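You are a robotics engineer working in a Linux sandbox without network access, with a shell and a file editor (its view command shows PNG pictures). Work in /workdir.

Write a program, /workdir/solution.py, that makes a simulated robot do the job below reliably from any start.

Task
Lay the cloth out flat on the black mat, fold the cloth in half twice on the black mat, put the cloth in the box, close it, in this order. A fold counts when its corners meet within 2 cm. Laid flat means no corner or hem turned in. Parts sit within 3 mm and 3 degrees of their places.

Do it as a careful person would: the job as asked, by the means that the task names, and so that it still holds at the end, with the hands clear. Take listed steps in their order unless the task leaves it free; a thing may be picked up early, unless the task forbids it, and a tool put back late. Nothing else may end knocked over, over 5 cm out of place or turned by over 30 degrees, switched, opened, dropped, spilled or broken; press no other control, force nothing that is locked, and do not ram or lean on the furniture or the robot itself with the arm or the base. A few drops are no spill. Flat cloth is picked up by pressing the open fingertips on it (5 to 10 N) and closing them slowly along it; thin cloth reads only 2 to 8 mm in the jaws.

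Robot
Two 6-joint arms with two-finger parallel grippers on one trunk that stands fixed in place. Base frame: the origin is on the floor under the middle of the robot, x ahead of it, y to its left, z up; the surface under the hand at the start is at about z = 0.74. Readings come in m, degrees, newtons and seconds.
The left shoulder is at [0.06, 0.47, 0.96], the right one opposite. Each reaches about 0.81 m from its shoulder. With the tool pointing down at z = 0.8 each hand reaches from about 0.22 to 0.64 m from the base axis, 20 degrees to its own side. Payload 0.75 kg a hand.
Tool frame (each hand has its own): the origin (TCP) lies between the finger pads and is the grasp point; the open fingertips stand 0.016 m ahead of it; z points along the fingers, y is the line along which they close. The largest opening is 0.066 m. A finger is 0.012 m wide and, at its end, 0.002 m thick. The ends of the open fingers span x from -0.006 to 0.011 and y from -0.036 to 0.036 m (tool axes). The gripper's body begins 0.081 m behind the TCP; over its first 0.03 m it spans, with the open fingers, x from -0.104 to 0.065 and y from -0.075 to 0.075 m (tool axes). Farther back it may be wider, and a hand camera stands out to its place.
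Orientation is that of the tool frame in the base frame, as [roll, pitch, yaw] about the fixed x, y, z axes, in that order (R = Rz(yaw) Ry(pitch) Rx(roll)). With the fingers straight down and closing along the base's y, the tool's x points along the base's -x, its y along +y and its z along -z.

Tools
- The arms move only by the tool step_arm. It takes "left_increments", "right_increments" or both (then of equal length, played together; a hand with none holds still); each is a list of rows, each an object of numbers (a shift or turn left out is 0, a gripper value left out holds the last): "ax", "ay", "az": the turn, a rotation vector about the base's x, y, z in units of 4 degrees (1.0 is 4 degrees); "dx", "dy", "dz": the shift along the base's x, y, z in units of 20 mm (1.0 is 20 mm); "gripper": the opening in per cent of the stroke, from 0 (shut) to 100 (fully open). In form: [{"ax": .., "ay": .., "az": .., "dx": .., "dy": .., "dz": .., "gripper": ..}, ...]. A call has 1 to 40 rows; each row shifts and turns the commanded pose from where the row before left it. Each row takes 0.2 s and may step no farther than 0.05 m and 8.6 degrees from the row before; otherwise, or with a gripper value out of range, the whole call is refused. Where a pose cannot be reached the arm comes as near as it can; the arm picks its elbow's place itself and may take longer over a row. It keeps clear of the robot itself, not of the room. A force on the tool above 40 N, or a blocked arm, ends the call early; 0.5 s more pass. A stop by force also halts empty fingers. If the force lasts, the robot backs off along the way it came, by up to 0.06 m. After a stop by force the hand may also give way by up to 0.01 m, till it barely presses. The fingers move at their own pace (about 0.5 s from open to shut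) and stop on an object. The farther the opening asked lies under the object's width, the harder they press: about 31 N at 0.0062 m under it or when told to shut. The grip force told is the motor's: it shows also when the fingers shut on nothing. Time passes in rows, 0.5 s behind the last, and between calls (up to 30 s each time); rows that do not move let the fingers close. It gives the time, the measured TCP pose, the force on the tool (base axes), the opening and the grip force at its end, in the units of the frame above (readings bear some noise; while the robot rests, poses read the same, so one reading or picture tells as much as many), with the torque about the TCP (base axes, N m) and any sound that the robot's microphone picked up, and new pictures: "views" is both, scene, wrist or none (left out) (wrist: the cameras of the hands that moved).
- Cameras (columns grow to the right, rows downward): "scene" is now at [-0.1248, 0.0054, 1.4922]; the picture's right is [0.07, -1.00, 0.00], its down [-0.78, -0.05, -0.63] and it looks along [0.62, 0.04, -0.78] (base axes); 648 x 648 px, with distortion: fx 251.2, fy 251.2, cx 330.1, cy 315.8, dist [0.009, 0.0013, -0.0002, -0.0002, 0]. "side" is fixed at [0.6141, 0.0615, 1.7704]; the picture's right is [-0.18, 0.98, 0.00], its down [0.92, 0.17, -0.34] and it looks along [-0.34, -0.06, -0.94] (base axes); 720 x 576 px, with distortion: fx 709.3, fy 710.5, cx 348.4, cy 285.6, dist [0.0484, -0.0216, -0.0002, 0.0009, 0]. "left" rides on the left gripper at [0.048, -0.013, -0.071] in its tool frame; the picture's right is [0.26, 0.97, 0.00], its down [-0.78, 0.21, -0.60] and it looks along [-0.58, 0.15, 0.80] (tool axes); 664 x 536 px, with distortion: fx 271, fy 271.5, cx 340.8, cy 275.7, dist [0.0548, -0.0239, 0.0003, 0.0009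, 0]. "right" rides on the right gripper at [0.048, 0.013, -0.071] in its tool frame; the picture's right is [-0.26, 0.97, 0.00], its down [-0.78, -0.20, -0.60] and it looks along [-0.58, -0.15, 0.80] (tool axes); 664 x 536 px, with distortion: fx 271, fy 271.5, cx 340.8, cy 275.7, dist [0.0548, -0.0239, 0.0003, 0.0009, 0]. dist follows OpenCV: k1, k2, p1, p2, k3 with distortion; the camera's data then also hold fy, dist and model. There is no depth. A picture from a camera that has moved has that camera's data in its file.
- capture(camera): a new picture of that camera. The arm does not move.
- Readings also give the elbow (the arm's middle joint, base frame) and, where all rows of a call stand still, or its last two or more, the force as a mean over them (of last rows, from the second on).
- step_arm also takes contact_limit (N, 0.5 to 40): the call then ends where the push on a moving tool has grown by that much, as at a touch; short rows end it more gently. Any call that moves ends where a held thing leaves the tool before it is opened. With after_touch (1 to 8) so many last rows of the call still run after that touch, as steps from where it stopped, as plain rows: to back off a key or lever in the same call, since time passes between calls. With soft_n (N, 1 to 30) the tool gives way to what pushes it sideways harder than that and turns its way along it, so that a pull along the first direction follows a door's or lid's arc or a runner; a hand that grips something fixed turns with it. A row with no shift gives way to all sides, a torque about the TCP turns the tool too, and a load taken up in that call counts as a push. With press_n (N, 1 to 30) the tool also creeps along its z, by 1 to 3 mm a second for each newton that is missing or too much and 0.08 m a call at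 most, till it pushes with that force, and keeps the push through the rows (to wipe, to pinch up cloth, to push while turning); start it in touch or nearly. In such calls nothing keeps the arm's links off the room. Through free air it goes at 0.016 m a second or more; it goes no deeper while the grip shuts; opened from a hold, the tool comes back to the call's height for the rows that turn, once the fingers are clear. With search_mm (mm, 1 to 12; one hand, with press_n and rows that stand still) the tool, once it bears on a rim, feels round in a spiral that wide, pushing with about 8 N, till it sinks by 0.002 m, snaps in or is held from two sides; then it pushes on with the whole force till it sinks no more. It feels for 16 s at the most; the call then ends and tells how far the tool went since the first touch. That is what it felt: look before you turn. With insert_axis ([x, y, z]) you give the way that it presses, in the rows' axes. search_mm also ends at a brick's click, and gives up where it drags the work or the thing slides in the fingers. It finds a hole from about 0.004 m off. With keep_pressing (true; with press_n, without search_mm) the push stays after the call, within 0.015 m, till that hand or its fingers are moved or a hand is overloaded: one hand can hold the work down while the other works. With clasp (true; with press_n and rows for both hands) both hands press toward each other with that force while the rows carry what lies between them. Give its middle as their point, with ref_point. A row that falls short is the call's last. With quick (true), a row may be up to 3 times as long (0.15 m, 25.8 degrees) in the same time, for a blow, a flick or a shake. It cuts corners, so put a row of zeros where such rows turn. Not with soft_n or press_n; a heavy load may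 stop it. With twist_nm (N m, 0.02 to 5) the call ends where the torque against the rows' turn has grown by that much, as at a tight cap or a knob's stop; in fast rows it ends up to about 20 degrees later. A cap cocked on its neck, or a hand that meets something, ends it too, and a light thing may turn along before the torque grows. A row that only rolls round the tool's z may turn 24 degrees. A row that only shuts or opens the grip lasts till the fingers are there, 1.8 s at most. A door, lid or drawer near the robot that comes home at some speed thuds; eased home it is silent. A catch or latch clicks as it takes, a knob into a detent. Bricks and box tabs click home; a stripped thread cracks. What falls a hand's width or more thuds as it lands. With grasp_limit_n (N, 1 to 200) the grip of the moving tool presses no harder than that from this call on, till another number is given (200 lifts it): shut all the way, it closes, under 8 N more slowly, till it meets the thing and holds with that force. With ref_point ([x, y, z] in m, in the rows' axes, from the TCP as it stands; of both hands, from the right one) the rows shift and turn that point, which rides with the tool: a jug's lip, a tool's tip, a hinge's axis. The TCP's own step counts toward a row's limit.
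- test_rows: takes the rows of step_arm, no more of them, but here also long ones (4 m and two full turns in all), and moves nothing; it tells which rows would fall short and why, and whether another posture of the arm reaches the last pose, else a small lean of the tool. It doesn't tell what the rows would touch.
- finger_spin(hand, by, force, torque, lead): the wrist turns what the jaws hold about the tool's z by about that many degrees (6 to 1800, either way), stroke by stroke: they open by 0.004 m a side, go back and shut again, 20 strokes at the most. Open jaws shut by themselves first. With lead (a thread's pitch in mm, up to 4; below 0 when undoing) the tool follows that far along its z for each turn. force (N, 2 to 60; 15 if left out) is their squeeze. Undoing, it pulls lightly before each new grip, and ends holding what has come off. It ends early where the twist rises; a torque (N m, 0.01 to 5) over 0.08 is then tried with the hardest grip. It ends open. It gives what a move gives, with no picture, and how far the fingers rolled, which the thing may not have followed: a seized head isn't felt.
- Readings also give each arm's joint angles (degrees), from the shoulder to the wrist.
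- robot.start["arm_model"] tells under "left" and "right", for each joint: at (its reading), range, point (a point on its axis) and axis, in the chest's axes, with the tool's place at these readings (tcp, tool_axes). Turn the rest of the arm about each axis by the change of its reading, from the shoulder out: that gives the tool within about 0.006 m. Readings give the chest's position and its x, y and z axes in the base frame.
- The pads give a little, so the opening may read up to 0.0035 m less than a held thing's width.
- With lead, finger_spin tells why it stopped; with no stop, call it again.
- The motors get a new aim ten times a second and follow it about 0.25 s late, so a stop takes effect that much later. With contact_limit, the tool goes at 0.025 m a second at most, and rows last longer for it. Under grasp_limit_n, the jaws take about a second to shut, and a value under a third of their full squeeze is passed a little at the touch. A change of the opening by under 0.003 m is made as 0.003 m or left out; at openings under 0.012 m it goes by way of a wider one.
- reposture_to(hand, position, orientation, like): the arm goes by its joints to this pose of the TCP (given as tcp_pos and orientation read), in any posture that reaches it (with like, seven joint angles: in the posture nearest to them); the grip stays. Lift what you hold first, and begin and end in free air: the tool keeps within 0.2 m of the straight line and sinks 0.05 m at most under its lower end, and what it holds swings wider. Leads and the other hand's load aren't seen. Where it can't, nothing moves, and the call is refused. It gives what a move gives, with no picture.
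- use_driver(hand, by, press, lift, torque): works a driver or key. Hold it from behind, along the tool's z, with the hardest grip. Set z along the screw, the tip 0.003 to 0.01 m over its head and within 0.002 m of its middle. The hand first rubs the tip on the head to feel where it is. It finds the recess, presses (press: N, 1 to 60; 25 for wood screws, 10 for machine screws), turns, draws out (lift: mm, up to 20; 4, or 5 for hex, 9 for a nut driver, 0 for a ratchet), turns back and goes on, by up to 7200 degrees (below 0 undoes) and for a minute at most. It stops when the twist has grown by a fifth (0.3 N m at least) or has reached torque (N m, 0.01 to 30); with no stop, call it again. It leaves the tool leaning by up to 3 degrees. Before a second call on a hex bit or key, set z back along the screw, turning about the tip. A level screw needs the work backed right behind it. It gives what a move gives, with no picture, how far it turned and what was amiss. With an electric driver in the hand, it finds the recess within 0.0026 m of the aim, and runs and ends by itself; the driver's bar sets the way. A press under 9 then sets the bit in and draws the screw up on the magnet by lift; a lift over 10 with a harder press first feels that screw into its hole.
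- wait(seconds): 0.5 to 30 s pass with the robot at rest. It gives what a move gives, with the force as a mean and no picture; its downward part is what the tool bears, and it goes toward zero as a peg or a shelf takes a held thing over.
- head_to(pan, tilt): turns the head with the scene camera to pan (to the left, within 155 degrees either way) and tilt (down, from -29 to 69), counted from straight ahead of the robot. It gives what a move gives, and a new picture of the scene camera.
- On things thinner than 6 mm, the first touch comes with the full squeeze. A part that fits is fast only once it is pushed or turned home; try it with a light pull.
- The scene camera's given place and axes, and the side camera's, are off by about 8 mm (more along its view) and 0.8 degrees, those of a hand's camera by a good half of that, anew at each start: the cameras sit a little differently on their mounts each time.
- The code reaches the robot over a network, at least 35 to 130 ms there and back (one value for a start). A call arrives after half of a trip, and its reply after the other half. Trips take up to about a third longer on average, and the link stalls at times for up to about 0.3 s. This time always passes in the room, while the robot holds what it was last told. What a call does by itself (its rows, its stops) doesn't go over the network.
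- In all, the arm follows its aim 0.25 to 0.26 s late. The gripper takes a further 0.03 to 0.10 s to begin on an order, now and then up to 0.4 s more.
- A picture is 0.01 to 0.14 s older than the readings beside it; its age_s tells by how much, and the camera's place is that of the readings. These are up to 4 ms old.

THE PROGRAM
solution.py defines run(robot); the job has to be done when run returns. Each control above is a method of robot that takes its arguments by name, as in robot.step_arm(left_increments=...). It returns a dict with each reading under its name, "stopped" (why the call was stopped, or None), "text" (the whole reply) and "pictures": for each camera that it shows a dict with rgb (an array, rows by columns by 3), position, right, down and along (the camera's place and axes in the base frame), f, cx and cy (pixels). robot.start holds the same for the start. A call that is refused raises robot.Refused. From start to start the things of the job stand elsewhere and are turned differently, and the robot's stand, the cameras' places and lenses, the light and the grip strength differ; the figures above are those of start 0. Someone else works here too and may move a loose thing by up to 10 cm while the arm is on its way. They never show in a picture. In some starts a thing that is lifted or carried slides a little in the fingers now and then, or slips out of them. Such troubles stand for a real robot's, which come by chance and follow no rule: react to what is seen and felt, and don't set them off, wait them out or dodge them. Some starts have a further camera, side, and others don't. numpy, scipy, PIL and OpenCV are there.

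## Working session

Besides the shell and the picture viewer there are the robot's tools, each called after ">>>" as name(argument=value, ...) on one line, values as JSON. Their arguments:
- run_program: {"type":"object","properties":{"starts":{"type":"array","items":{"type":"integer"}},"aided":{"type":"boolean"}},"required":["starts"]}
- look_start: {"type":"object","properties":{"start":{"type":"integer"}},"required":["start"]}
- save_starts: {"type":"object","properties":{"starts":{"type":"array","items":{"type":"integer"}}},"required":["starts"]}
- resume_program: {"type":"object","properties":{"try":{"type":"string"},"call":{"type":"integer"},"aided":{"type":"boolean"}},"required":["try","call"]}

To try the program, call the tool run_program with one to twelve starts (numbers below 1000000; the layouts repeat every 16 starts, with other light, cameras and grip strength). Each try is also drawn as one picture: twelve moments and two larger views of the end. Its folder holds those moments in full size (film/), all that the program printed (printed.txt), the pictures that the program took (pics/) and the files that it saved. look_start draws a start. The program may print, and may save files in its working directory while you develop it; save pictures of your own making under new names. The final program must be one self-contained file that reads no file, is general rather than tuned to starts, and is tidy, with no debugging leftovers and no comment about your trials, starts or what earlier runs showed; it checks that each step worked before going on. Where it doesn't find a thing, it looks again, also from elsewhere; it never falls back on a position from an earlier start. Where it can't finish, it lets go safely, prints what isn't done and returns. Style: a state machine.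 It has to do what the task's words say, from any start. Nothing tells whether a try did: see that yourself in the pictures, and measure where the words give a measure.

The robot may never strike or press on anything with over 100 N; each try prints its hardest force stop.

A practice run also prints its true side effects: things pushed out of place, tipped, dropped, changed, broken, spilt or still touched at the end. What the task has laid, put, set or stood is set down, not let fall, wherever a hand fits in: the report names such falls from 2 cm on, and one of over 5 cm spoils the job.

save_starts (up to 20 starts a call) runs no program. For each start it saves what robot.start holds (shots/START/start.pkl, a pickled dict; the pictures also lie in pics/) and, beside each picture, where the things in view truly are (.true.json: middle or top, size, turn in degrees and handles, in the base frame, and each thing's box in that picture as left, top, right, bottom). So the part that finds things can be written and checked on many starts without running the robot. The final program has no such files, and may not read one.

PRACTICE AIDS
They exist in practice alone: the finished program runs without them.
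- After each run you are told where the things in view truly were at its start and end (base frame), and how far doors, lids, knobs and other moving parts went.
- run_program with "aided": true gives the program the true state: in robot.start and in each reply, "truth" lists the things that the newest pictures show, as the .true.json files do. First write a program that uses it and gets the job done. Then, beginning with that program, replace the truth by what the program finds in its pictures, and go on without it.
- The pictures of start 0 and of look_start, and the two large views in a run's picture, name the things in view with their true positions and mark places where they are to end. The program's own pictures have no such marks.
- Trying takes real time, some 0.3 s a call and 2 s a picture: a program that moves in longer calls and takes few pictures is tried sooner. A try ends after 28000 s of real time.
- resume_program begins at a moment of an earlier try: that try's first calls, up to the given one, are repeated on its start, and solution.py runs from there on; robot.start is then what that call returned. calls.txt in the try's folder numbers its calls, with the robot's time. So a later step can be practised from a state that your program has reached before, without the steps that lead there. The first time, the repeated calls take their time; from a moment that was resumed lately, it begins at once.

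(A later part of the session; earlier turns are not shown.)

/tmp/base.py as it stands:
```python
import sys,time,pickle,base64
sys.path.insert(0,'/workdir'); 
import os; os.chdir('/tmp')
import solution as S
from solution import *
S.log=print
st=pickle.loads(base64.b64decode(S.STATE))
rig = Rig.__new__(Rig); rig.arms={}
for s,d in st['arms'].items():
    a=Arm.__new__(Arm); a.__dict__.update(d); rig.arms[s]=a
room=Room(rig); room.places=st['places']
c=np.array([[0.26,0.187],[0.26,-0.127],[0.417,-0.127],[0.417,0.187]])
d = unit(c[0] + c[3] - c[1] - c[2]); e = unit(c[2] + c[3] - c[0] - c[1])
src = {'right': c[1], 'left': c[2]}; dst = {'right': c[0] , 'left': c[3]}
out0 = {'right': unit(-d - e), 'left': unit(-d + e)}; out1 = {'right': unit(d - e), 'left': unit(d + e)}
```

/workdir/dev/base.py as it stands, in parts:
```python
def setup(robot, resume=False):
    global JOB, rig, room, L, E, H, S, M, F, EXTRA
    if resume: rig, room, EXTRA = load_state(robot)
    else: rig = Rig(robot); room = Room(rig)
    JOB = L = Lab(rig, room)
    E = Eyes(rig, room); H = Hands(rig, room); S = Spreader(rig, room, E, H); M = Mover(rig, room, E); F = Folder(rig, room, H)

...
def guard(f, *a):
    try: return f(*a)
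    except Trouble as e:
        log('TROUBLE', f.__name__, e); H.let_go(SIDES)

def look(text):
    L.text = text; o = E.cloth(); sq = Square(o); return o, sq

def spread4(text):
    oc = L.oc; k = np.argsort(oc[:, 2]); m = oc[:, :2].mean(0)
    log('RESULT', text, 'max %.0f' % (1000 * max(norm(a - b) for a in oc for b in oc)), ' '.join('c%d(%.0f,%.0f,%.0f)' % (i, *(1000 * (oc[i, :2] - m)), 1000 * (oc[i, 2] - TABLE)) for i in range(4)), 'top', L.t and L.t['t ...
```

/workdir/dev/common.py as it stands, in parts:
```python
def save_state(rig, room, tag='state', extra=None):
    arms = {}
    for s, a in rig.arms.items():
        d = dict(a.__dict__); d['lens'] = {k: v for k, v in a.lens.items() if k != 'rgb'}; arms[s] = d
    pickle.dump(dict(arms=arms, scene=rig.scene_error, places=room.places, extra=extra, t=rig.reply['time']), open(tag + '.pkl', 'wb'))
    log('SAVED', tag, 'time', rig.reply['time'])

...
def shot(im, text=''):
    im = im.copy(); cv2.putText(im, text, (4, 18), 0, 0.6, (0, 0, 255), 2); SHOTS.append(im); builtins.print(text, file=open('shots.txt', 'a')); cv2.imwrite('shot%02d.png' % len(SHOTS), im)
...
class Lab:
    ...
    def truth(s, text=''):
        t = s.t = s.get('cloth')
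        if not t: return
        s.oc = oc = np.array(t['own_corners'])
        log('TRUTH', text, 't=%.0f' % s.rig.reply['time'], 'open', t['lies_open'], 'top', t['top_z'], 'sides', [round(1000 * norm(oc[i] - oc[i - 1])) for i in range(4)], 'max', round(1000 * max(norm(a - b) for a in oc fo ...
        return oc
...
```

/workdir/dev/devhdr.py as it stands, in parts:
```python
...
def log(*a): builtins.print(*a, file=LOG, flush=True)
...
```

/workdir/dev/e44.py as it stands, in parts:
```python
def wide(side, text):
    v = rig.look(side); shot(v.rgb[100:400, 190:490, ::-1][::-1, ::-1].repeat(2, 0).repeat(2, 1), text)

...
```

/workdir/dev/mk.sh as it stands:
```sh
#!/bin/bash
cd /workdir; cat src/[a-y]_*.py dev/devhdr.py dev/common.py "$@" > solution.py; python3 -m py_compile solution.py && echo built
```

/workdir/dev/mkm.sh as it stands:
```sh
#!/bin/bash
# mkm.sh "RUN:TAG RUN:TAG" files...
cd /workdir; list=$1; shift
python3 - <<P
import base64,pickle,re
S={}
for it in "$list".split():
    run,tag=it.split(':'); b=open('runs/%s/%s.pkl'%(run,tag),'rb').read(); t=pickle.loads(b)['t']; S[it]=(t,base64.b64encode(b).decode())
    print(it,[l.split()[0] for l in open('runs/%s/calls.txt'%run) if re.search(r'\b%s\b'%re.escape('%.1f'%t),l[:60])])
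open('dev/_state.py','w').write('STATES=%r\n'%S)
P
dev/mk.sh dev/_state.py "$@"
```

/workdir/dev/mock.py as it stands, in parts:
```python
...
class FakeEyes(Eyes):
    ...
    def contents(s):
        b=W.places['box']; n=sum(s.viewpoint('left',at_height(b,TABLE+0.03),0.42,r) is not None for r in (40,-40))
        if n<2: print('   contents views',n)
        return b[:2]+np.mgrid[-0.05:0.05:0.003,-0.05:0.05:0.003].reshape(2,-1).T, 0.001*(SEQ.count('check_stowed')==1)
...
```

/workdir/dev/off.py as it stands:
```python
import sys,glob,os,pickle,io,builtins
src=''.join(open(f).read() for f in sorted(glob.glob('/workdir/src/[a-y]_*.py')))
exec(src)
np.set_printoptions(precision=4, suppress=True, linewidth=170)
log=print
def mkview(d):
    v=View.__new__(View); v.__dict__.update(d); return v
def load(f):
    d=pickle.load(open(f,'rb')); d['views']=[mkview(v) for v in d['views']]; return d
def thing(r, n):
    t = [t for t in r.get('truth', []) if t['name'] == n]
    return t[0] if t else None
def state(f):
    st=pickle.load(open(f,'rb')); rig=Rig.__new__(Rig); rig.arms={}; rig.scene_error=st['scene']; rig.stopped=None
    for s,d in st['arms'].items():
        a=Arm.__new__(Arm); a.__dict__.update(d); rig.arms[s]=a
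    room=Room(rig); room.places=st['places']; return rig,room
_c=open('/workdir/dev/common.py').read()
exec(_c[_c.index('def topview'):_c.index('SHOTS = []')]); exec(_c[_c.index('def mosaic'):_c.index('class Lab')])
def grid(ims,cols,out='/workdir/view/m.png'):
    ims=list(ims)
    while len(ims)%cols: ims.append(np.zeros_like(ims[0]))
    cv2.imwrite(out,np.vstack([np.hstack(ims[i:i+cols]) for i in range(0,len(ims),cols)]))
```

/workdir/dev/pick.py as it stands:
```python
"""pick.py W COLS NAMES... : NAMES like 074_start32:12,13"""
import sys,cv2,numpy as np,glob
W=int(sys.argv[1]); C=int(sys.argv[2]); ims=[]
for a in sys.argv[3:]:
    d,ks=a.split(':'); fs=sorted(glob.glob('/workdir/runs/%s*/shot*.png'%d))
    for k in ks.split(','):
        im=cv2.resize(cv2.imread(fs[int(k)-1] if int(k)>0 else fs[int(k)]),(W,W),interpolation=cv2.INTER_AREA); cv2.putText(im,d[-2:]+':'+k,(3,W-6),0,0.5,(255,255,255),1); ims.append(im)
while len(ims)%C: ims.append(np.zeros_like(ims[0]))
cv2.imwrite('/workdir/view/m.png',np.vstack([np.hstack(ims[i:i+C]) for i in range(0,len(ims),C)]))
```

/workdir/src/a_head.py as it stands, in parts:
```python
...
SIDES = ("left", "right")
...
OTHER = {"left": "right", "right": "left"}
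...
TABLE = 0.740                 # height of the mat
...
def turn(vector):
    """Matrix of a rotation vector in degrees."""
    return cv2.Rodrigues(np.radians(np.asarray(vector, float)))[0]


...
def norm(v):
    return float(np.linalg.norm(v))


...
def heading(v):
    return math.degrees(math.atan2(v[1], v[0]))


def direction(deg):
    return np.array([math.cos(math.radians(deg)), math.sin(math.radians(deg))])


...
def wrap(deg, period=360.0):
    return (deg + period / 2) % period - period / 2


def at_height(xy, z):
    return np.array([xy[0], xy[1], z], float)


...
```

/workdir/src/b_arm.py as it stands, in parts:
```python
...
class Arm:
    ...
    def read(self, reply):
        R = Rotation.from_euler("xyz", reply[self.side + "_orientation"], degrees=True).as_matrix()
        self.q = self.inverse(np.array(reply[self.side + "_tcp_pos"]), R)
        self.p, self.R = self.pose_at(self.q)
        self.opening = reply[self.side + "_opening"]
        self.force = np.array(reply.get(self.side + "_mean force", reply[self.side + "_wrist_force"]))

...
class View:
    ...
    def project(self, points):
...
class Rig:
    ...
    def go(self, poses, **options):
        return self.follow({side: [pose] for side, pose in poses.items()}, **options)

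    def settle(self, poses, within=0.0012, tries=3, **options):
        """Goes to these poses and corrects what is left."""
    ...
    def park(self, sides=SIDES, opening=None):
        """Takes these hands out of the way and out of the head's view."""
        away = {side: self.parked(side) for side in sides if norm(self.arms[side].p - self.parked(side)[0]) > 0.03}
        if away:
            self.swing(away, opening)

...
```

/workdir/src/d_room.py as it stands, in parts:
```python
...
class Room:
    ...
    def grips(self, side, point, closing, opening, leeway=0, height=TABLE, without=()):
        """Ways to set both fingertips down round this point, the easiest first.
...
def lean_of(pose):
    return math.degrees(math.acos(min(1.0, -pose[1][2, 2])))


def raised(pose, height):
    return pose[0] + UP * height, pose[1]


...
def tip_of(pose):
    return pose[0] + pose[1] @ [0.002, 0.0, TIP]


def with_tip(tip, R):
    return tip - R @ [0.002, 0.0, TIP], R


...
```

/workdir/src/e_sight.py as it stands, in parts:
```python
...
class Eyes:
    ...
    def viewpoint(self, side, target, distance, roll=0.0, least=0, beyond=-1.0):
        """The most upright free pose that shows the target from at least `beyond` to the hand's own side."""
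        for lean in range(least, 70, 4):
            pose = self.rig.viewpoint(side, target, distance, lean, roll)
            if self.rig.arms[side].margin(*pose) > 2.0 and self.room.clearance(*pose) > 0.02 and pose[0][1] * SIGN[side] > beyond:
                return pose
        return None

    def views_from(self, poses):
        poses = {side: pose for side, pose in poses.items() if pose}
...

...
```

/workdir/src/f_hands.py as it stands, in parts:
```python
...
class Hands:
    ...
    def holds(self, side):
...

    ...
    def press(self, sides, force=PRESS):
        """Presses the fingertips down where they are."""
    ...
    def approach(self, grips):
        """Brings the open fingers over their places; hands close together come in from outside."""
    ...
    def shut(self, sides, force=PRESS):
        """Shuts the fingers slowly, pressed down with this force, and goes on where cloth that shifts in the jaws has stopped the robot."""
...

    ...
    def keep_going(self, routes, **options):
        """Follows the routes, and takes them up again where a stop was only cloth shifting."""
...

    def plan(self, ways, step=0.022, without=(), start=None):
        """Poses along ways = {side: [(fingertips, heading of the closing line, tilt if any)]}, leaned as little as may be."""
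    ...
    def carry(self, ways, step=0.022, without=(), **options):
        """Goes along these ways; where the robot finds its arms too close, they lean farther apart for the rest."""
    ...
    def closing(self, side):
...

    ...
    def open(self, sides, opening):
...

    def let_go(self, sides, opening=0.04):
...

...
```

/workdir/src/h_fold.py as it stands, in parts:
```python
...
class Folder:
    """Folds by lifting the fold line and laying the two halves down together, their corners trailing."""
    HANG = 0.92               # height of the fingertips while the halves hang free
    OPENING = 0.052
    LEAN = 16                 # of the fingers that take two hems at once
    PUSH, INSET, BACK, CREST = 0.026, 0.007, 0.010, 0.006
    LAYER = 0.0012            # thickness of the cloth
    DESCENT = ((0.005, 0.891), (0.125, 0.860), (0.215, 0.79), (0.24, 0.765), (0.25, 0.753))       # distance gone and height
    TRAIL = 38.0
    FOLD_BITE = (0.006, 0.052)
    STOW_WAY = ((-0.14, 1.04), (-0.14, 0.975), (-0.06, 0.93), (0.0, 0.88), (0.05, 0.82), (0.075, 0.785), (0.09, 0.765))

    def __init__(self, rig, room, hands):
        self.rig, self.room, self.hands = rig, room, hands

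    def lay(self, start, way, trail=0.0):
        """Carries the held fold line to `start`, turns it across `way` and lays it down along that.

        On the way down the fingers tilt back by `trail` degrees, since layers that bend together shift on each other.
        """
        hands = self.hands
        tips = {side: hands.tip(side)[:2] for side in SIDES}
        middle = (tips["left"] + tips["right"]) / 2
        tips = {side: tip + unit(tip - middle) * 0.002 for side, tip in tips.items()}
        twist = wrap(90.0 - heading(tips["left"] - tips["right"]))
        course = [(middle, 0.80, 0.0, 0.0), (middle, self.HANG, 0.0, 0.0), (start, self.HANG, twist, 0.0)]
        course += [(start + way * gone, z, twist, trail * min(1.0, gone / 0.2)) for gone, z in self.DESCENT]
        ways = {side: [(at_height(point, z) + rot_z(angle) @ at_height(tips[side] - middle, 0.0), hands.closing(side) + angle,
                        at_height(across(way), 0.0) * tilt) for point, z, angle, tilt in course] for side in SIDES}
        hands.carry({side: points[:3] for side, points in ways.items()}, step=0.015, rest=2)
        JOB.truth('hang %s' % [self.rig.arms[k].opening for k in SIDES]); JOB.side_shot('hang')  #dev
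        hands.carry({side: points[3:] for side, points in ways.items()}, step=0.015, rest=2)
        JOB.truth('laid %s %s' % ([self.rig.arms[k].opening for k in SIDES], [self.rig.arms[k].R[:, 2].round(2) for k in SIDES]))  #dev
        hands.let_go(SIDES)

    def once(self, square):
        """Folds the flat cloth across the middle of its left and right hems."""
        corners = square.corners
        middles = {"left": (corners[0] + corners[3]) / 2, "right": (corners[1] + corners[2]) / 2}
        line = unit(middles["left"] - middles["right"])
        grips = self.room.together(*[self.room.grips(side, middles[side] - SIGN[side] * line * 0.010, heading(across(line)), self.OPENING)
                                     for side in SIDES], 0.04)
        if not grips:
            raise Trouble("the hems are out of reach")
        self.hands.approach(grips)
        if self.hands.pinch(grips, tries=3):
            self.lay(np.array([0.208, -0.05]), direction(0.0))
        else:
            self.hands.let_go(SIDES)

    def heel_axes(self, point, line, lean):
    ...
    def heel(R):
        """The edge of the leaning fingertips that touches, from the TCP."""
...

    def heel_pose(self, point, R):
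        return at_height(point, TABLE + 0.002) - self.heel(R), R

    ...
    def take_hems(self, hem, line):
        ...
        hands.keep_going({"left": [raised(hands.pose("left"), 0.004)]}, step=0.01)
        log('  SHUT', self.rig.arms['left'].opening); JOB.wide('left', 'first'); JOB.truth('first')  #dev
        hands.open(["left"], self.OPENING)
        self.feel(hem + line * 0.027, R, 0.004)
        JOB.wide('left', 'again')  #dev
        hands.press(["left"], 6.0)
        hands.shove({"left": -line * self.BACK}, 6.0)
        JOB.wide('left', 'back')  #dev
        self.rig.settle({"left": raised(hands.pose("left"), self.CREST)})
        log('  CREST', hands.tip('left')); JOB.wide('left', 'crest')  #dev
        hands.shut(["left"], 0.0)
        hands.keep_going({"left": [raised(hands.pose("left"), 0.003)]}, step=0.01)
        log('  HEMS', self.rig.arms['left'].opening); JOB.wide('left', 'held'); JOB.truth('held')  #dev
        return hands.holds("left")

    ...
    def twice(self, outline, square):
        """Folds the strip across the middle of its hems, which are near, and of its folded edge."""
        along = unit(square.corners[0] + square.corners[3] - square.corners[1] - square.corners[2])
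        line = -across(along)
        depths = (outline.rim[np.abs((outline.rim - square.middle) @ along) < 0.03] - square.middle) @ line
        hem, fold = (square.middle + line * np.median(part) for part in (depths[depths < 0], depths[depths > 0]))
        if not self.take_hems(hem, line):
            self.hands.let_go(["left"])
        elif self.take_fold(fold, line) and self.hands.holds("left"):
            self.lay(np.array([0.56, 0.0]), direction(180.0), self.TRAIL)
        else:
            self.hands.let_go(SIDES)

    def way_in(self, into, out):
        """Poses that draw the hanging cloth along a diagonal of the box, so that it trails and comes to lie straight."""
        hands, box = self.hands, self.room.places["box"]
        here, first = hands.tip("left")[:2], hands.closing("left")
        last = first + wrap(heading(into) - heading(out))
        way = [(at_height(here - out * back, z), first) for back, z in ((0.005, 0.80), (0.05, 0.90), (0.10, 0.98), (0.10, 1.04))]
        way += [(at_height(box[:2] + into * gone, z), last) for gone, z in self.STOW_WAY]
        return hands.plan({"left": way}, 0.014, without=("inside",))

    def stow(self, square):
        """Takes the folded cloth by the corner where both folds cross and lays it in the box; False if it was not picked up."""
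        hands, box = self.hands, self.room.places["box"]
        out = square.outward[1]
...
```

```bash
cd /workdir; for d in runs/085_start*; do if grep -q "CREST" $d/log.txt; then echo $d $(grep VARIANT $d/log.txt); grep -E "FEEL|LEVEL|CREST|HEMS|SHUT|TRUTH.*(held|hang|laid|check_packet|check_strip)" $d/log.txt | awk '/FEEL/{f=$0; n++; if(n<=2) printf "   feel %s |", $(NF-7); next} {print}' | grep -v LEVEL | sed -e 's/open .*sides/sides/' | cut -c1-210 | tail -7; fi; done
```

```text
runs/085_start64 VARIANT (0.002, 0.042)
  SHUT 0.0021
  CREST [ 0.3345 -0.0492  0.7519]
  HEMS 0.0046
TRUTH held t=480 sides [2, 278, 3, 278] max 280 [[0.316, 0.092, 0.749], [0.306, -0.186, 0.741], [0.308, -0.188, 0.742], [0.315, 0.09, 0.75]]
TRUTH hang [0.0042, 0.0019] t=510 sides [13, 17, 8, 33] max 33 [[0.581, 0.069, 0.775], [0.565, 0.074, 0.77], [0.56, 0.07, 0.775], [0.592, 0.068, 0.782]]
TRUTH laid [0.0044, 0.0019] [array([ 0.52, -0.24, -0.82]), array([ 0.26,  0.13, -0.96])] t=518 sides [4, 9, 8, 13] max 14 [[0.457, 0.071, 0.754], [0.457, 0.073, 0.745], [0.45, 0.073, 0.742], [0.453, 0.072, 0.75
TRUTH look 8 check_packet t=529 sides [4, 9, 8, 13] max 14 [[0.457, 0.071, 0.754], [0.457, 0.073, 0.745], [0.45, 0.073, 0.742], [0.453, 0.072, 0.755]]
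runs/085_start68 VARIANT (0.006, 0.052)
  SHUT 0.0024
  CREST [ 0.3321 -0.0491  0.752 ]
  HEMS 0.0037
TRUTH held t=617 sides [3, 263, 13, 275] max 275 [[0.308, 0.086, 0.742], [0.304, -0.177, 0.753], [0.3, -0.188, 0.748], [0.311, 0.087, 0.741]]
TRUTH hang [0.0037, 0.0024] t=647 sides [9, 36, 25, 28] max 37 [[0.572, 0.051, 0.775], [0.547, 0.077, 0.78], [0.566, 0.08, 0.764], [0.57, 0.052, 0.766]]
TRUTH laid [0.0037, 0.0027] [array([ 0.5 , -0.26, -0.82]), array([ 0.27,  0.16, -0.95])] t=655 sides [6, 33, 14, 25] max 33 [[0.454, 0.05, 0.75], [0.442, 0.079, 0.741], [0.456, 0.077, 0.743], [0.459, 0.052, 0.7
TRUTH look 11 check_packet t=666 sides [6, 32, 14, 25] max 32 [[0.454, 0.051, 0.75], [0.442, 0.079, 0.741], [0.456, 0.077, 0.744], [0.459, 0.052, 0.747]]
runs/085_start69 VARIANT (0.002, 0.042)
  SHUT 0.0034
  CREST [ 0.3359 -0.0528  0.7521]
  HEMS 0.0038
TRUTH held t=526 sides [249, 17, 227, 15] max 249 [[0.289, 0.073, 0.745], [0.293, 0.058, 0.751], [0.293, -0.169, 0.742], [0.304, -0.175, 0.75]]
TRUTH hang [0.0036, 0.0024] t=555 sides [15, 23, 27, 10] max 29 [[0.547, 0.078, 0.772], [0.565, 0.077, 0.787], [0.54, 0.068, 0.784], [0.541, 0.065, 0.775]]
TRUTH laid [0.0036, 0.0024] [array([ 0.5 , -0.28, -0.82]), array([ 0.25,  0.17, -0.95])] t=563 sides [20, 19, 16, 23] max 26 [[0.448, 0.089, 0.744], [0.431, 0.087, 0.753], [0.424, 0.078, 0.742], [0.445, 0.069, 
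TRUTH look 9 check_packet t=574 sides [20, 18, 16, 23] max 26 [[0.448, 0.089, 0.744], [0.432, 0.087, 0.753], [0.424, 0.078, 0.742], [0.445, 0.069, 0.741]]
runs/085_start70 VARIANT (0.002, 0.042)
  SHUT 0.0018
  CREST [ 0.333  -0.0483  0.7477]
  HEMS 0.0035
TRUTH held t=466 sides [23, 268, 26, 226] max 268 [[0.304, 0.087, 0.744], [0.308, -0.181, 0.757], [0.292, -0.16, 0.757], [0.298, 0.066, 0.751]]
TRUTH hang [0.0035, 0.0005] t=496 sides [23, 25, 30, 42] max 45 [[0.575, 0.077, 0.772], [0.551, 0.072, 0.772], [0.537, 0.088, 0.793], [0.579, 0.086, 0.793]]
TRUTH laid [0.0035, 0.0005] [array([ 0.52, -0.26, -0.81]), array([ 0.28,  0.12, -0.95])] t=504 sides [26, 14, 27, 16] max 33 [[0.448, 0.087, 0.752], [0.447, 0.079, 0.741], [0.425, 0.094, 0.741], [0.423, 0.094, 
TRUTH look 7 check_packet t=515 sides [25, 14, 27, 16] max 33 [[0.448, 0.087, 0.752], [0.448, 0.079, 0.741], [0.425, 0.094, 0.741], [0.424, 0.094, 0.757]]
runs/085_start74 VARIANT (0.006, 0.052)
  SHUT 0.0022
  CREST [ 0.3361 -0.0477  0.749 ]
  HEMS 0.0065
TRUTH held t=534 sides [16, 277, 8, 274] max 277 [[0.315, 0.093, 0.741], [0.311, -0.184, 0.748], [0.303, -0.184, 0.75], [0.321, 0.089, 0.755]]
TRUTH hang [0.006, 0.0024] t=560 sides [18, 14, 21, 47] max 47 [[0.571, 0.058, 0.768], [0.56, 0.067, 0.77], [0.544, 0.079, 0.775], [0.584, 0.055, 0.78]]
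TRUTH laid [0.0058, 0.0024] [array([ 0.51, -0.28, -0.81]), array([ 0.27,  0.14, -0.95])] t=567 sides [18, 17, 12, 32] max 32 [[0.459, 0.052, 0.752], [0.452, 0.063, 0.741], [0.451, 0.075, 0.742], [0.446, 0.053, 
TRUTH look 9 check_packet t=579 sides [18, 17, 12, 32] max 32 [[0.459, 0.052, 0.752], [0.453, 0.063, 0.741], [0.451, 0.075, 0.742], [0.446, 0.053, 0.765]]
runs/085_start75 VARIANT (0.002, 0.042)
  SHUT 0.0022
  CREST [ 0.3266 -0.0534  0.752 ]
  HEMS 0.0036
TRUTH held t=605 sides [5, 278, 8, 276] max 280 [[0.297, 0.084, 0.747], [0.307, -0.194, 0.741], [0.305, -0.196, 0.748], [0.298, 0.08, 0.749]]
TRUTH hang [0.0031, 0.0014] t=635 sides [15, 10, 25, 37] max 37 [[0.567, 0.074, 0.759], [0.561, 0.066, 0.758], [0.54, 0.077, 0.767], [0.577, 0.077, 0.77]]
TRUTH laid [0.0031, 0.0014] [array([ 0.52, -0.18, -0.84]), array([ 0.25,  0.17, -0.95])] t=643 sides [11, 9, 15, 12] max 17 [[0.459, 0.076, 0.748], [0.459, 0.068, 0.744], [0.449, 0.079, 0.741], [0.45, 0.08, 0.7
TRUTH look 11 check_packet t=653 sides [12, 9, 15, 12] max 17 [[0.46, 0.076, 0.748], [0.459, 0.068, 0.744], [0.449, 0.079, 0.741], [0.45, 0.08, 0.753]]
runs/085_start76 VARIANT (0.006, 0.052)
  SHUT 0.0023
  CREST [ 0.334  -0.0527  0.7478]
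  HEMS 0.0061
TRUTH held t=746 sides [24, 276, 31, 245] max 276 [[0.305, -0.187, 0.744], [0.313, 0.089, 0.747], [0.296, 0.064, 0.741], [0.317, -0.179, 0.763]]
TRUTH hang [0.0038, 0.0019] t=789 sides [37, 28, 23, 40] max 40 [[0.526, 0.09, 0.794], [0.55, 0.076, 0.793], [0.544, 0.088, 0.812], [0.523, 0.055, 0.805]]
TRUTH laid [0.0034, 0.0019] [array([ 0.5 , -0.29, -0.82]), array([ 0.27,  0.18, -0.95])] t=798 sides [22, 25, 28, 24] max 28 [[0.446, 0.089, 0.741], [0.448, 0.066, 0.751], [0.43, 0.086, 0.743], [0.445, 0.067, 0
TRUTH look 13 check_packet t=809 sides [22, 26, 29, 24] max 29 [[0.444, 0.089, 0.741], [0.447, 0.065, 0.751], [0.428, 0.085, 0.743], [0.444, 0.067, 0.741]]
runs/085_start78 VARIANT (0.002, 0.042)
  SHUT 0.002
  CREST [ 0.3311 -0.0504  0.7485]
  HEMS 0.0032
TRUTH held t=703 sides [8, 269, 8, 277] max 277 [[0.298, 0.087, 0.752], [0.31, -0.182, 0.75], [0.306, -0.187, 0.746], [0.304, 0.09, 0.747]]
TRUTH hang [0.0031, 0.0026] t=729 sides [7, 23, 13, 18] max 24 [[0.57, 0.07, 0.775], [0.548, 0.065, 0.774], [0.554, 0.072, 0.765], [0.571, 0.066, 0.769]]
TRUTH laid [0.0031, 0.0026] [array([ 0.51, -0.27, -0.82]), array([ 0.29,  0.11, -0.95])] t=737 sides [7, 17, 10, 16] max 22 [[0.439, 0.07, 0.757], [0.435, 0.075, 0.741], [0.444, 0.072, 0.744], [0.444, 0.066, 0.
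TRUTH look 13 check_packet t=748 sides [7, 17, 11, 17] max 23 [[0.439, 0.07, 0.757], [0.435, 0.075, 0.741], [0.445, 0.072, 0.744], [0.444, 0.066, 0.76]]
```

```bash
cd /workdir; cat dev/e52.py | head -40; cat dev/mock.py | head -70
```

```text
import os, random
def variant(n):
    for i in range(1000):
        try:
            os.mkdir('/tmp/var_%s_%d' % (TAG, i)); log('VARIANT', i, i % n); return i % n
        except FileExistsError: pass
TAG = 'e52'
def run(robot):
    setup(robot, True)
    if variant(2):
        Folder.SQUEEZE = False; Folder.OPENING = 0.046
    o, sq = look('strip')
    guard(F.twice, o, sq); o, sq = look('packet'); spread4('packet'); save_state(rig, room, 'packet')
    if sq.share < 0.35: guard(F.stow, sq); E.contents(); spread4('box')
"""Kinematic smoke test of the state machine on the saved layouts."""
import sys,json,traceback
exec(open('/workdir/dev/off.py').read())
V=len(sys.argv)>2
log=(lambda *a: print(*a)) if V else (lambda *a: None)
def trace_call(*a): pass
def corner_report(*a): pass
class Any:
    def __getattr__(s,n): return lambda *a,**k: None
    def enter(s,job,state): SEQ.append(state); W.state=state; log('==',state)
JOB=Any()
class Fake:
    class Refused(Exception): pass
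    def __init__(s,n):
        s.start=pickle.load(open('/workdir/shots/%d/start.pkl'%n,'rb')); s.arms={k:Arm(k,s.start) for k in SIDES}
        s.cmd={k:a.forward(a.aim) for k,a in s.arms.items()}; s.open={k:0.066 for k in SIDES}; s.t=0; s.grip={}; s.held={}
        t=json.load(open(sorted(glob.glob('/workdir/shots/%d/pics/*scene.true.json'%n))[0])); t=t if isinstance(t,list) else t['things']
        s.places={k:np.r_[x['centre'][:2],x['yaw']] for x in t for k,nm in(('lid','box lid'),('box','cloth box')) if x['name']==nm}
        s.foot=TABLE; s.stage=0; s.pose={}
    def step_arm(s,**kw):
        r={'stopped':None,'text':''}
        for k in SIDES:
            rows=kw.get(k+'_increments',[]); assert len(rows)<=40; s.t+=0.1*len(rows)+0.3; a=s.arms[k]; g=None
            p,R=s.cmd[k]
            for row in rows:
                d=np.array([row.get(x,0) for x in('dx','dy','dz')])*0.02; w=np.array([row.get(x,0) for x in('ax','ay','az')])*4
                assert norm(d)<=0.05 and norm(w)<=8.6
                p,R=p+d,turn(w)@R; g=row.get('gripper',g)
            s.cmd[k]=p,R; q=a.inverse(p,R); q=q+a.sag(q)-(a.BAND+a.LOADED*np.abs(a.sag(q)))*JOBJ.rig.arms[k].slack
            if a.margin(p,R)<-1.5 and rows: print('   margin',k,W.state,a.margin(p,R))
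            p,R=a.forward(q); tip=tip_of((p,R)); floor=TABLE+0.002+0.0012*(W.state=='fold_twice' and tip[0]>0.316)
            if tip[2]<floor: p=p+UP*(floor-tip[2])
            if g is not None:
                g=g*STROKE/100
                if abs(g-0.026)<1e-6 and norm(tip[:2]-s.places['lid'][:2])<0.012: s.held[k]=('lid',s.places['lid'].copy(),p,R,s.foot)
                elif g>0.02: s.held.pop(k,None); s.open[k]=g
                elif k not in s.held:
                    l,b=s.places['lid'],s.places['box']; s.open[k]=g
                    if norm(tip[:2]-l[:2])<0.012 and tip[2]<s.foot+0.04: s.held[k]=('lid',l.copy(),p,R,s.foot); s.open[k]=0.0175
                    elif abs(norm(tip[:2]-b[:2])-0.1055)<0.008 and 0.77<tip[2]<0.80: s.held[k]=('box',b.copy(),p,R,0); s.open[k]=0.0028
                    elif tip[2]<0.75 and g==0: s.held[k]=None; s.open[k]=0.003
            if s.held.get(k):
                kind,pl,p0,R0,f=s.held[k]; Z=R@R0.T; c=p+Z@(at_height(pl,p0[2])-p0); s.places[kind]=np.r_[c[:2],pl[2]+heading(Z[:,0])]
                if kind=='lid': s.foot=f+p[2]-p0[2]
            r[k+'_tcp_pos']=p; r[k+'_orientation']=Rotation.from_matrix(R).as_euler('xyz',degrees=True); r[k+'_opening']=s.open[k]; r[k+'_wrist_force']=[0,0,0]
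        r['time']=s.t; return r
def rect(c,h,yaw):
    o=Outline.__new__(Outline); cells=np.indices(o.SHAPE).reshape(2,-1).T; d=(o.ORIGIN+cells*o.CELL-c)@rot_z(yaw)[:2,:2]
    o.mask=(np.abs(d)<h).all(1).reshape(o.SHAPE); o.area=o.mask.sum()*o.CELL**2; o.points=o.ORIGIN+np.argwhere(o.mask)*o.CELL; o.middle=o.points.mean(0); o.rim=o.trace_rim(); return o
class FakeEyes(Eyes):
    def survey(s): s.room.places={k:v.copy() for k,v in W.places.items()}
    def glance(s): s.rig.park(opening=0.0); s.survey()
    def find(s,kind,side,foot=TABLE):
        s.rig.park([OTHER[side]]); n=0
        for d,r in ((0.33,40.0),(0.30,-30.0)):
            v=s.viewpoint(side,at_height(W.places[kind],foot+0.02),d,r)
            if v: s.rig.swing({side:v}); n+=1
        if n<2: print('   views',kind,side,n)
        s.excess[kind]=0.0 if kind=='box' or SEQ.count('check_closed')!=1 else 0.005; s.room.places[kind]=W.places[kind].copy(); return W.places[kind].copy()
    def lid_on_box(s): s.glance(); return W.foot>0.77
    def contents(s):
        b=W.places['box']; n=sum(s.viewpoint('left',at_height(b,TABLE+0.03),0.42,r) is not None for r in (40,-40))
        if n<2: print('   contents views',n)
        return b[:2]+np.mgrid[-0.05:0.05:0.003,-0.05:0.05:0.003].reshape(2,-1).T, 0.001*(SEQ.count('check_stowed')==1)
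    def cloth(s):
        s.glance(); y=rnd.normal(0,3)
        if W.state=='spread' and SEQ.count('spread')==3:
            o=rect([0.42,0],[0.1575,0.1575],y); c=o.corners()[n%4]; o.mask&=(np.linalg.norm(o.ORIGIN+np.indices(o.SHAPE).transpose(1,2,0)*o.CELL-c,axis=2)>0.02); o.rim=o.trace_rim(); return o
        if W.state=='spread': return rect([0.42,0],[0.1,0.13],20) if SEQ.count('spread')<2 else rect([0.42,0],[0.1575,0.1575],y)
        if W.state=='check_strip': return rect([0.394,-0.043],[0.079,0.1575],y)
```

```bash
cd /workdir; mkdir -p old/src_v10; cp src/*.py old/src_v10/; python3 - <<'P'
import re
f='src/h_fold.py'; s=open(f).read()
s=s.replace('''    PUSH, INSET, BACK, CREST = 0.026, 0.007, 0.010, 0.006
''','''    PUSH, INSET, BACK, CREST = 0.026, 0.007, 0.010, 0.010
''').replace("FOLD_BITE = (0.006, 0.052)","FOLD_BITE = (0.002, 0.042)\n    EAR = -25.0")
s=s.replace('''for k in SIDES]))  #dev
        hands.let_go(SIDES)

    def once''','''for k in SIDES]))  #dev

    def once''')
s=s.replace('''            self.lay(np.array([0.208, -0.05]), direction(0.0))
        else:
            self.hands.let_go(SIDES)
''','''            self.lay(np.array([0.208, -0.05]), direction(0.0))
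        self.hands.let_go(SIDES)
''')
s=s.replace('''        self.rig.settle({"left": raised(hands.pose("left"), self.CREST)})
        log('  CREST', hands.tip('left')); JOB.wide('left', 'crest')  #dev
''','''        crest = raised(hands.pose("left"), mat + self.CREST - self.heel_height())
        self.rig.go({"left": raised(crest, 0.010)})
        self.rig.go({"left": raised(crest, 0.010)}, opening=0.028, rest=2)
        self.rig.settle({"left": crest}, step=0.005)
        log('  CREST', hands.tip('left'), round(1000 * (self.heel_height() - mat), 1)); JOB.wide('left', 'crest')  #dev
''')
s=s.replace('''    def heel_pose(self''','''    def heel_height(self):
        arm = self.rig.arms["left"]
        return (arm.p + self.heel(arm.R))[2]

    def heel_pose(self''')
s=s.replace('''            self.lay(np.array([0.56, 0.0]), direction(180.0), self.TRAIL)
        else:
            self.hands.let_go(SIDES)
''','''            self.lay(np.array([0.56, 0.0]), direction(180.0), self.TRAIL)
            self.raise_ear()
            self.hands.let_go(SIDES)
        else:
            self.hands.let_go(SIDES)

    def raise_ear(self):
        """Creases the corner that the right hand holds so that it stands up, to be taken again by its faces."""
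        hands = self.hands
        tip = at_height(hands.tip("right"), TABLE + 0.007) - [0.003, 0.0, 0.0]
        hands.carry({"right": [(tip, hands.closing("right"), np.array([0.0, -self.EAR, 0.0]))]})
        hands.press(["right"], 8.0)
        log('  EAR', hands.tip('right'), self.rig.arms['right'].R[:, 2], self.rig.arms['right'].opening); JOB.truth('ear')  #dev
        self.ear = hands.tip("right")[:2]
        self.rig.go({"right": raised(hands.pose("right"), 0.005)})
''')
open(f,'w').write(s)
P
cat > dev/e53.py <<'P'
def low(text, A):
    ims = []
    for side, roll in (('right', 0.0), ('left', 0.0)):
        rig.park([OTHER[side]])
        pose = E.viewpoint(side, at_height(A, TABLE + 0.01), 0.2, roll, least=16)
        if pose:
            v = E.views_from({side: pose})[0]; u = v.project(at_height(A, TABLE + 0.01))[0].astype(int)
            shot(cv2.resize(v.rgb[max(0, u[1] - 100):u[1] + 100, u[0] - 100:u[0] + 100, ::-1], (600, 600), interpolation=cv2.INTER_CUBIC), text + side)

def by_ear(F, lean=25.0):
    hands, box = H, room.places['box']
    grip = room.grips('left', F.ear, 0.0, 0.036, height=TABLE + 0.006)[0]
    log('GRIP', grip.closing, lean_of(grip.pose))
    rig.park(['right']); hands.approach([grip]); rig.settle({'left': grip.pose}, step=0.008, contact=False); L.wide('left', 'over')
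    hands.shut(['left'], 0.0); hands.keep_going({'left': [raised(hands.pose('left'), 0.012)]}, step=0.01)
    L.truth('taken %s' % rig.arms['left'].opening); L.wide('left', 'taken')
    if not hands.holds('left'): hands.let_go(['left']); return
    here, first = hands.tip('left')[:2], hands.closing('left')
    for into in sorted((direction(box[2] + 45.0 + 90.0 * k) for k in range(4)), key=lambda into: -into @ direction(200.0)):
        last = first + wrap(heading(into) - 180.0)
        way = [(at_height(here + direction(45.0) * back, z), first, np.array([-lean * t, 0, 0])) for back, z, t in ((0.005, 0.80, 0.3), (0.05, 0.90, 0.7), (0.10, 0.98, 1), (0.10, 1.04, 1))]
        way += [(at_height(box[:2] + into * gone, z), last, at_height(into, 0.0) * lean * min(1.0, (z - 0.74) / 0.12)) for gone, z in F.STOW_WAY]
        try: route = hands.plan({'left': way}, 0.014, without=('inside',))
        except Trouble: continue
        log('INTO', heading(into))
        for gone, z in (F.STOW_WAY[1], F.STOW_WAY[3]):
            n = int(np.argmin([norm(tip_of(p) - at_height(box[:2] + into * gone, z)) for p in route['left'][:-1]])) + 1
            hands.keep_going({'left': route['left'][:n]}, step=0.04, twist=7.5); JOB.truth('way %s' % rig.arms['left'].opening); JOB.box_side('way'); route = {'left': route['left'][n:]}
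        hands.keep_going(route, step=0.04, twist=7.5); L.truth('in'); hands.let_go(['left'], 0.024); return

def run(robot):
    setup(robot, True)
    o, sq = look('strip')
    guard(F.twice, o, sq); o, sq = look('packet'); spread4('packet'); save_state(rig, room, 'packet', dict(ear=F.ear))
    low('ear', F.ear)
    if sq.share < 0.35: guard(by_ear, F); E.contents(); spread4('box')
P
dev/mkm.sh "079_start48:fold_twice1" dev/base.py dev/e53.py
```

```text
079_start48:fold_twice1 ['248']
built
```

>>> resume_program(try="079_start48", call=248, aided=true)

```text
start 48: the program ran to its end; ended at 561 s after 119 calls; force stops 0; side effects: none; picture: runs/088_start48/film.png
truly, at the start (base frame, m): cloth middle [0.454, 0.008, 0.764], its own corners [[0.368, 0.081, 0.741], [0.45, -0.004, 0.741], [0.454, -0.095, 0.751], [0.493, 0.087, 0.741]], 21% lying open; black mat top [0.483, 0.03, 0.74], turned -90.0 degrees; box top [0.416, 0.294, 0.744], turned -4.0 degrees; cloth box middle [0.416, 0.294, 0.77], turned -4.0 degrees; box lid middle [0.383, -0.254, 0.759], turned 94.0 degrees
truly, at the end (base frame, m): cloth middle [0.377, 0.011, 0.744], its own corners [[0.456, 0.082, 0.748], [0.459, 0.076, 0.746], [0.449, 0.084, 0.741], [0.455, 0.08, 0.749]], 26% lying open; black mat top [0.483, 0.03, 0.74], turned -90.0 degrees; box top [0.409, 0.388, 0.744], turned -5.0 degrees; cloth box middle [0.409, 0.388, 0.77], turned -5.0 degrees; box lid middle [0.361, -0.47, 0.759], turned 90.0 degrees; swabs carton middle [0.723, 0.483, 0.845], turned -92.0 degrees
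```

```bash
cd /workdir; d=runs/088_start48; grep -vE "FEEL|SQUARE" $d/log.txt | cut -c1-250; cat -n $d/shots.txt
```

```text
STATE 079_start48:fold_twice1 395.6
TRUTH look 1 strip t=405 open 0.52 top 0.755 sides [4, 314, 9, 315] max 315 [[0.326, 0.115, 0.744], [0.326, -0.199, 0.741], [0.317, -0.2, 0.742], [0.322, 0.115, 0.746]]
  LEVEL -0.09 [ 2.1175 -2.5753]
  LAYERS 1
  SHUT 0.0022
TRUTH first t=452 open 0.48 top 0.77 sides [2, 282, 6, 279] max 282 [[0.314, 0.096, 0.745], [0.318, -0.186, 0.741], [0.312, -0.185, 0.742], [0.313, 0.094, 0.746]]
  CREST [ 0.3415 -0.0392  0.7541] 9.9
  HEMS 0.0041
TRUTH held t=472 open 0.48 top 0.766 sides [3, 276, 6, 277] max 279 [[0.313, 0.096, 0.745], [0.315, -0.18, 0.741], [0.309, -0.178, 0.742], [0.314, 0.099, 0.746]]
TRUTH leaned 36 6 t=479 open 0.48 top 0.769 sides [2, 275, 6, 275] max 277 [[0.313, 0.095, 0.745], [0.315, -0.18, 0.741], [0.309, -0.178, 0.742], [0.314, 0.097, 0.746]]
  LANDED {'right': array([0.6, 1.5, 2.2])}
  PINCH {'right': (0.0019, 6)}
TRUTH hang [0.0037, 0.0019] t=502 open 0.09 top 0.935 sides [14, 5, 8, 19] max 19 [[0.567, 0.076, 0.763], [0.566, 0.072, 0.761], [0.56, 0.072, 0.767], [0.579, 0.071, 0.768]]
TRUTH laid [0.0037, 0.0019] [array([ 0.51, -0.27, -0.82]), array([ 0.28,  0.18, -0.94])] t=510 open 0.25 top 0.77 sides [2, 7, 14, 11] max 14 [[0.457, 0.083, 0.748], [0.46, 0.077, 0.746], [0.45, 0.085, 0.741], [0.456, 0.082, 0.75]]
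  EAR [ 0.3105 -0.0712  0.7445] [-0.4092 -0.011  -0.9124] 0.0026
TRUTH ear t=514 open 0.25 top 0.77 sides [3, 7, 14, 10] max 14 [[0.457, 0.083, 0.748], [0.46, 0.077, 0.746], [0.449, 0.084, 0.741], [0.455, 0.081, 0.749]]
TRUTH look 2 packet t=527 open 0.26 top 0.76 sides [2, 7, 14, 11] max 14 [[0.456, 0.082, 0.748], [0.459, 0.076, 0.746], [0.449, 0.084, 0.741], [0.455, 0.08, 0.749]]
RESULT packet max 14 c0(1,2,8) c1(4,-5,6) c2(-6,4,1) c3(0,-1,9) top 0.76 open 0.26
SAVED packet time 526.9
GRIP -1.4210854715202004e-14 6.000000000000026
TRUTH taken 0.0 t=549 open 0.26 top 0.77 sides [2, 7, 14, 11] max 14 [[0.456, 0.082, 0.748], [0.459, 0.076, 0.746], [0.449, 0.084, 0.741], [0.455, 0.08, 0.749]]
TRUTH box t=561 open 0.26 top 0.757 sides [2, 7, 14, 11] max 14 [[0.456, 0.082, 0.748], [0.459, 0.076, 0.746], [0.449, 0.084, 0.741], [0.455, 0.08, 0.749]]
RESULT box max 14 c0(1,2,8) c1(4,-5,6) c2(-6,4,1) c3(0,-1,9) top 0.757 open 0.26
     1	1 strip 0.52
     2	layers 1
     3	first
     4	again
     5	back
     6	crest
     7	held
     8	hang
     9	2 packet 0.26
    10	earright
    11	earleft
    12	over
    13	taken
    14	box
```

```bash
cd /workdir; python3 dev/pick.py 400 4 088_start48:5,6,7,9,10,11,12,13
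```

```text
(no output)
```

View /workdir/view/m.png

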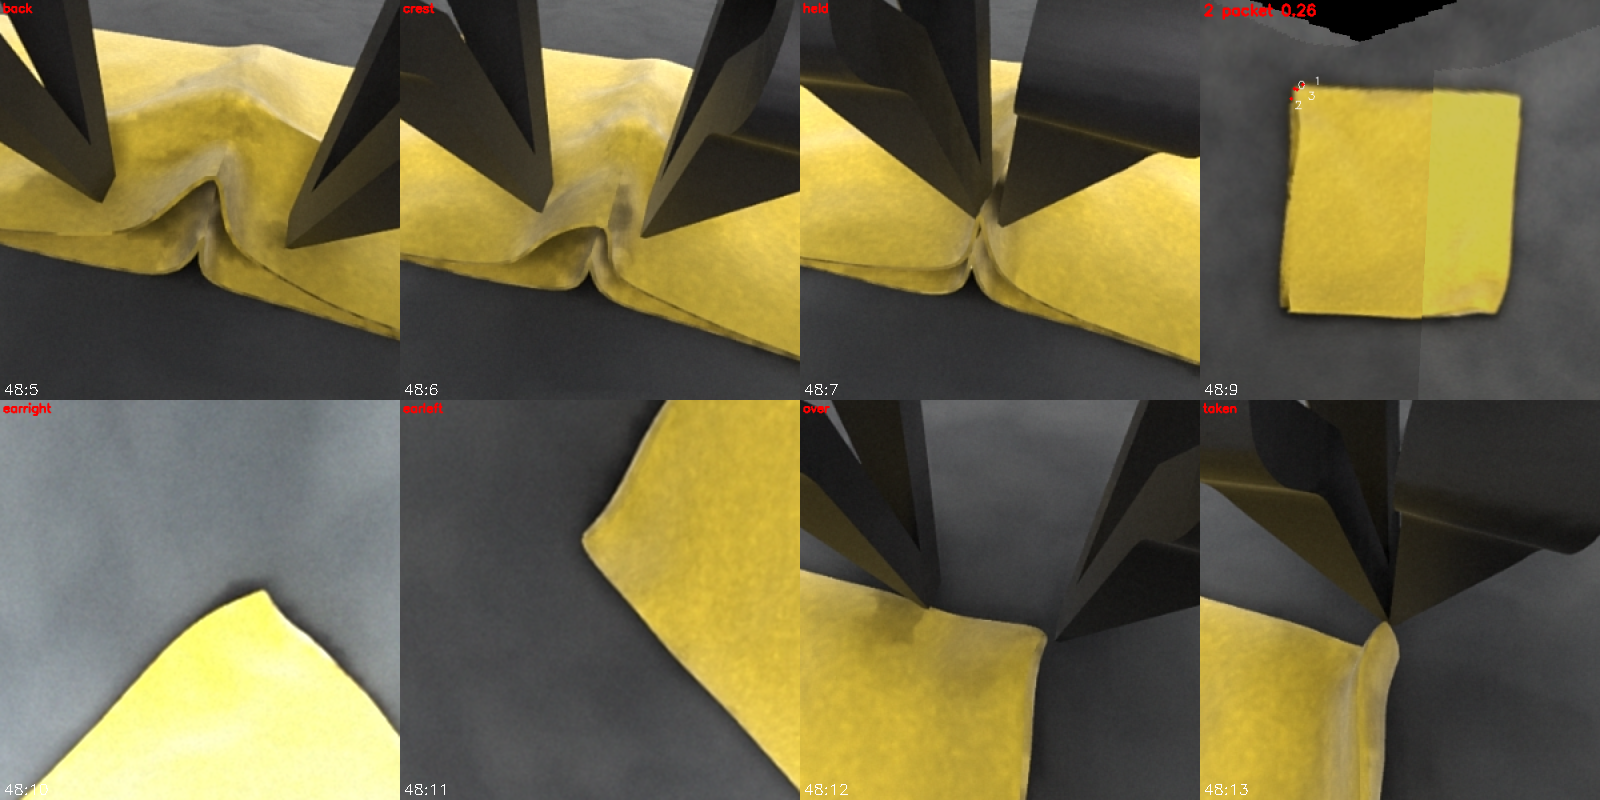

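```bash
cd /workdir; python3 - <<'P'
s=open('dev/e53.py').read()
a=s.index("    grip = room.grips('left', F.ear"); b=s.index("    here, first")
s=s[:a]+'''    rig.park(['right'])
    for inset in (0.012, 0.018):
        grip = room.grips('left', F.ear + [0.002, inset], 0.0, 0.036, height=TABLE + 0.005)[0]
        grip.pose = with_tip(tip_of(grip.pose), turn([0, -10.0, 0]) @ grip.pose[1])
        log('GRIP', grip.closing, lean_of(grip.pose))
        hands.approach([grip]); rig.settle({'left': grip.pose}, step=0.008, contact=False); L.wide('left', 'over'); log('AT', hands.tip('left'))
        hands.shut(['left'], 0.0); L.wide('left', 'shut'); hands.keep_going({'left': [raised(hands.pose('left'), 0.012)]}, step=0.01)
        L.truth('taken %s' % rig.arms['left'].opening); L.wide('left', 'taken')
        if hands.holds('left'): break
        hands.let_go(['left'])
    else: return
'''+s[b:]
s=s[:s.index('def run')]+'''def run(robot):
    setup(robot, True); F.ear = EXTRA['ear']
    guard(by_ear, F); E.contents(); spread4('box')
'''
open('dev/e54.py','w').write(s)
P
dev/mkm.sh "088_start48:packet" dev/base.py dev/e54.py
```

```text
088_start48:packet ['342']
built
```

>>> resume_program(try="088_start48", call=342, aided=true)

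```text
start 48: the program ran to its end; ended at 590 s after 29 calls; force stops 0; side effects: none; picture: runs/089_start48/film.png
truly, at the start (base frame, m): cloth middle [0.454, 0.008, 0.764], its own corners [[0.368, 0.081, 0.741], [0.45, -0.004, 0.741], [0.454, -0.095, 0.751], [0.493, 0.087, 0.741]], 21% lying open; black mat top [0.483, 0.03, 0.74], turned -90.0 degrees; box top [0.416, 0.294, 0.744], turned -4.0 degrees; cloth box middle [0.416, 0.294, 0.77], turned -4.0 degrees; box lid middle [0.383, -0.254, 0.759], turned 94.0 degrees
truly, at the end (base frame, m): cloth middle [0.387, 0.402, 0.753], its own corners [[0.471, 0.459, 0.75], [0.474, 0.461, 0.75], [0.446, 0.489, 0.754], [0.465, 0.463, 0.751]], 25% lying open; black mat top [0.483, 0.03, 0.74], turned -90.0 degrees; box top [0.409, 0.388, 0.744], turned -5.0 degrees; cloth box middle [0.409, 0.388, 0.77], turned -5.0 degrees; box lid middle [0.361, -0.47, 0.759], turned 90.0 degrees; swabs carton middle [0.723, 0.483, 0.845], turned -92.0 degrees
```

```bash
cd /workdir; d=$(ls -d runs/* | tail -1); echo $d; grep -vE "FEEL|SQUARE" $d/log.txt | cut -c1-250; cat -n $d/shots.txt
```

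```text
runs/089_start48
STATE 088_start48:packet 526.9
GRIP 0.0 11.646177426520302
AT [ 0.3136 -0.06    0.748 ]
TRUTH taken 0.003 t=548 open 0.25 top 0.768 sides [3, 4, 13, 14] max 14 [[0.452, 0.072, 0.748], [0.455, 0.074, 0.748], [0.448, 0.082, 0.741], [0.45, 0.071, 0.75]]
INTO -139.3556955661913
TRUTH way 0.003 t=562 open 0.11 top 0.988 sides [13, 11, 34, 49] max 49 [[0.514, 0.517, 0.79], [0.51, 0.515, 0.78], [0.478, 0.526, 0.78], [0.523, 0.521, 0.798]]
TRUTH way 0.003 t=566 open 0.18 top 0.889 sides [6, 10, 41, 39] max 44 [[0.505, 0.519, 0.787], [0.507, 0.516, 0.778], [0.474, 0.526, 0.756], [0.499, 0.521, 0.786]]
TRUTH in t=570 open 0.24 top 0.781 sides [7, 3, 39, 33] max 39 [[0.471, 0.459, 0.75], [0.473, 0.461, 0.75], [0.446, 0.489, 0.755], [0.465, 0.463, 0.75]]
TRUTH box t=589 open 0.25 top 0.777 sides [7, 4, 40, 32] max 40 [[0.471, 0.459, 0.75], [0.474, 0.461, 0.75], [0.446, 0.489, 0.754], [0.465, 0.463, 0.751]]
RESULT box max 40 c0(7,-9,10) c1(10,-7,10) c2(-18,21,14) c3(1,-5,11) top 0.777 open 0.25
     1	over
     2	shut
     3	taken
     4	way
     5	way
     6	box
```

```bash
cd /workdir; python3 dev/pick.py 500 3 089_start48:1,2,3,4,5,6
```

```text
(no output)
```

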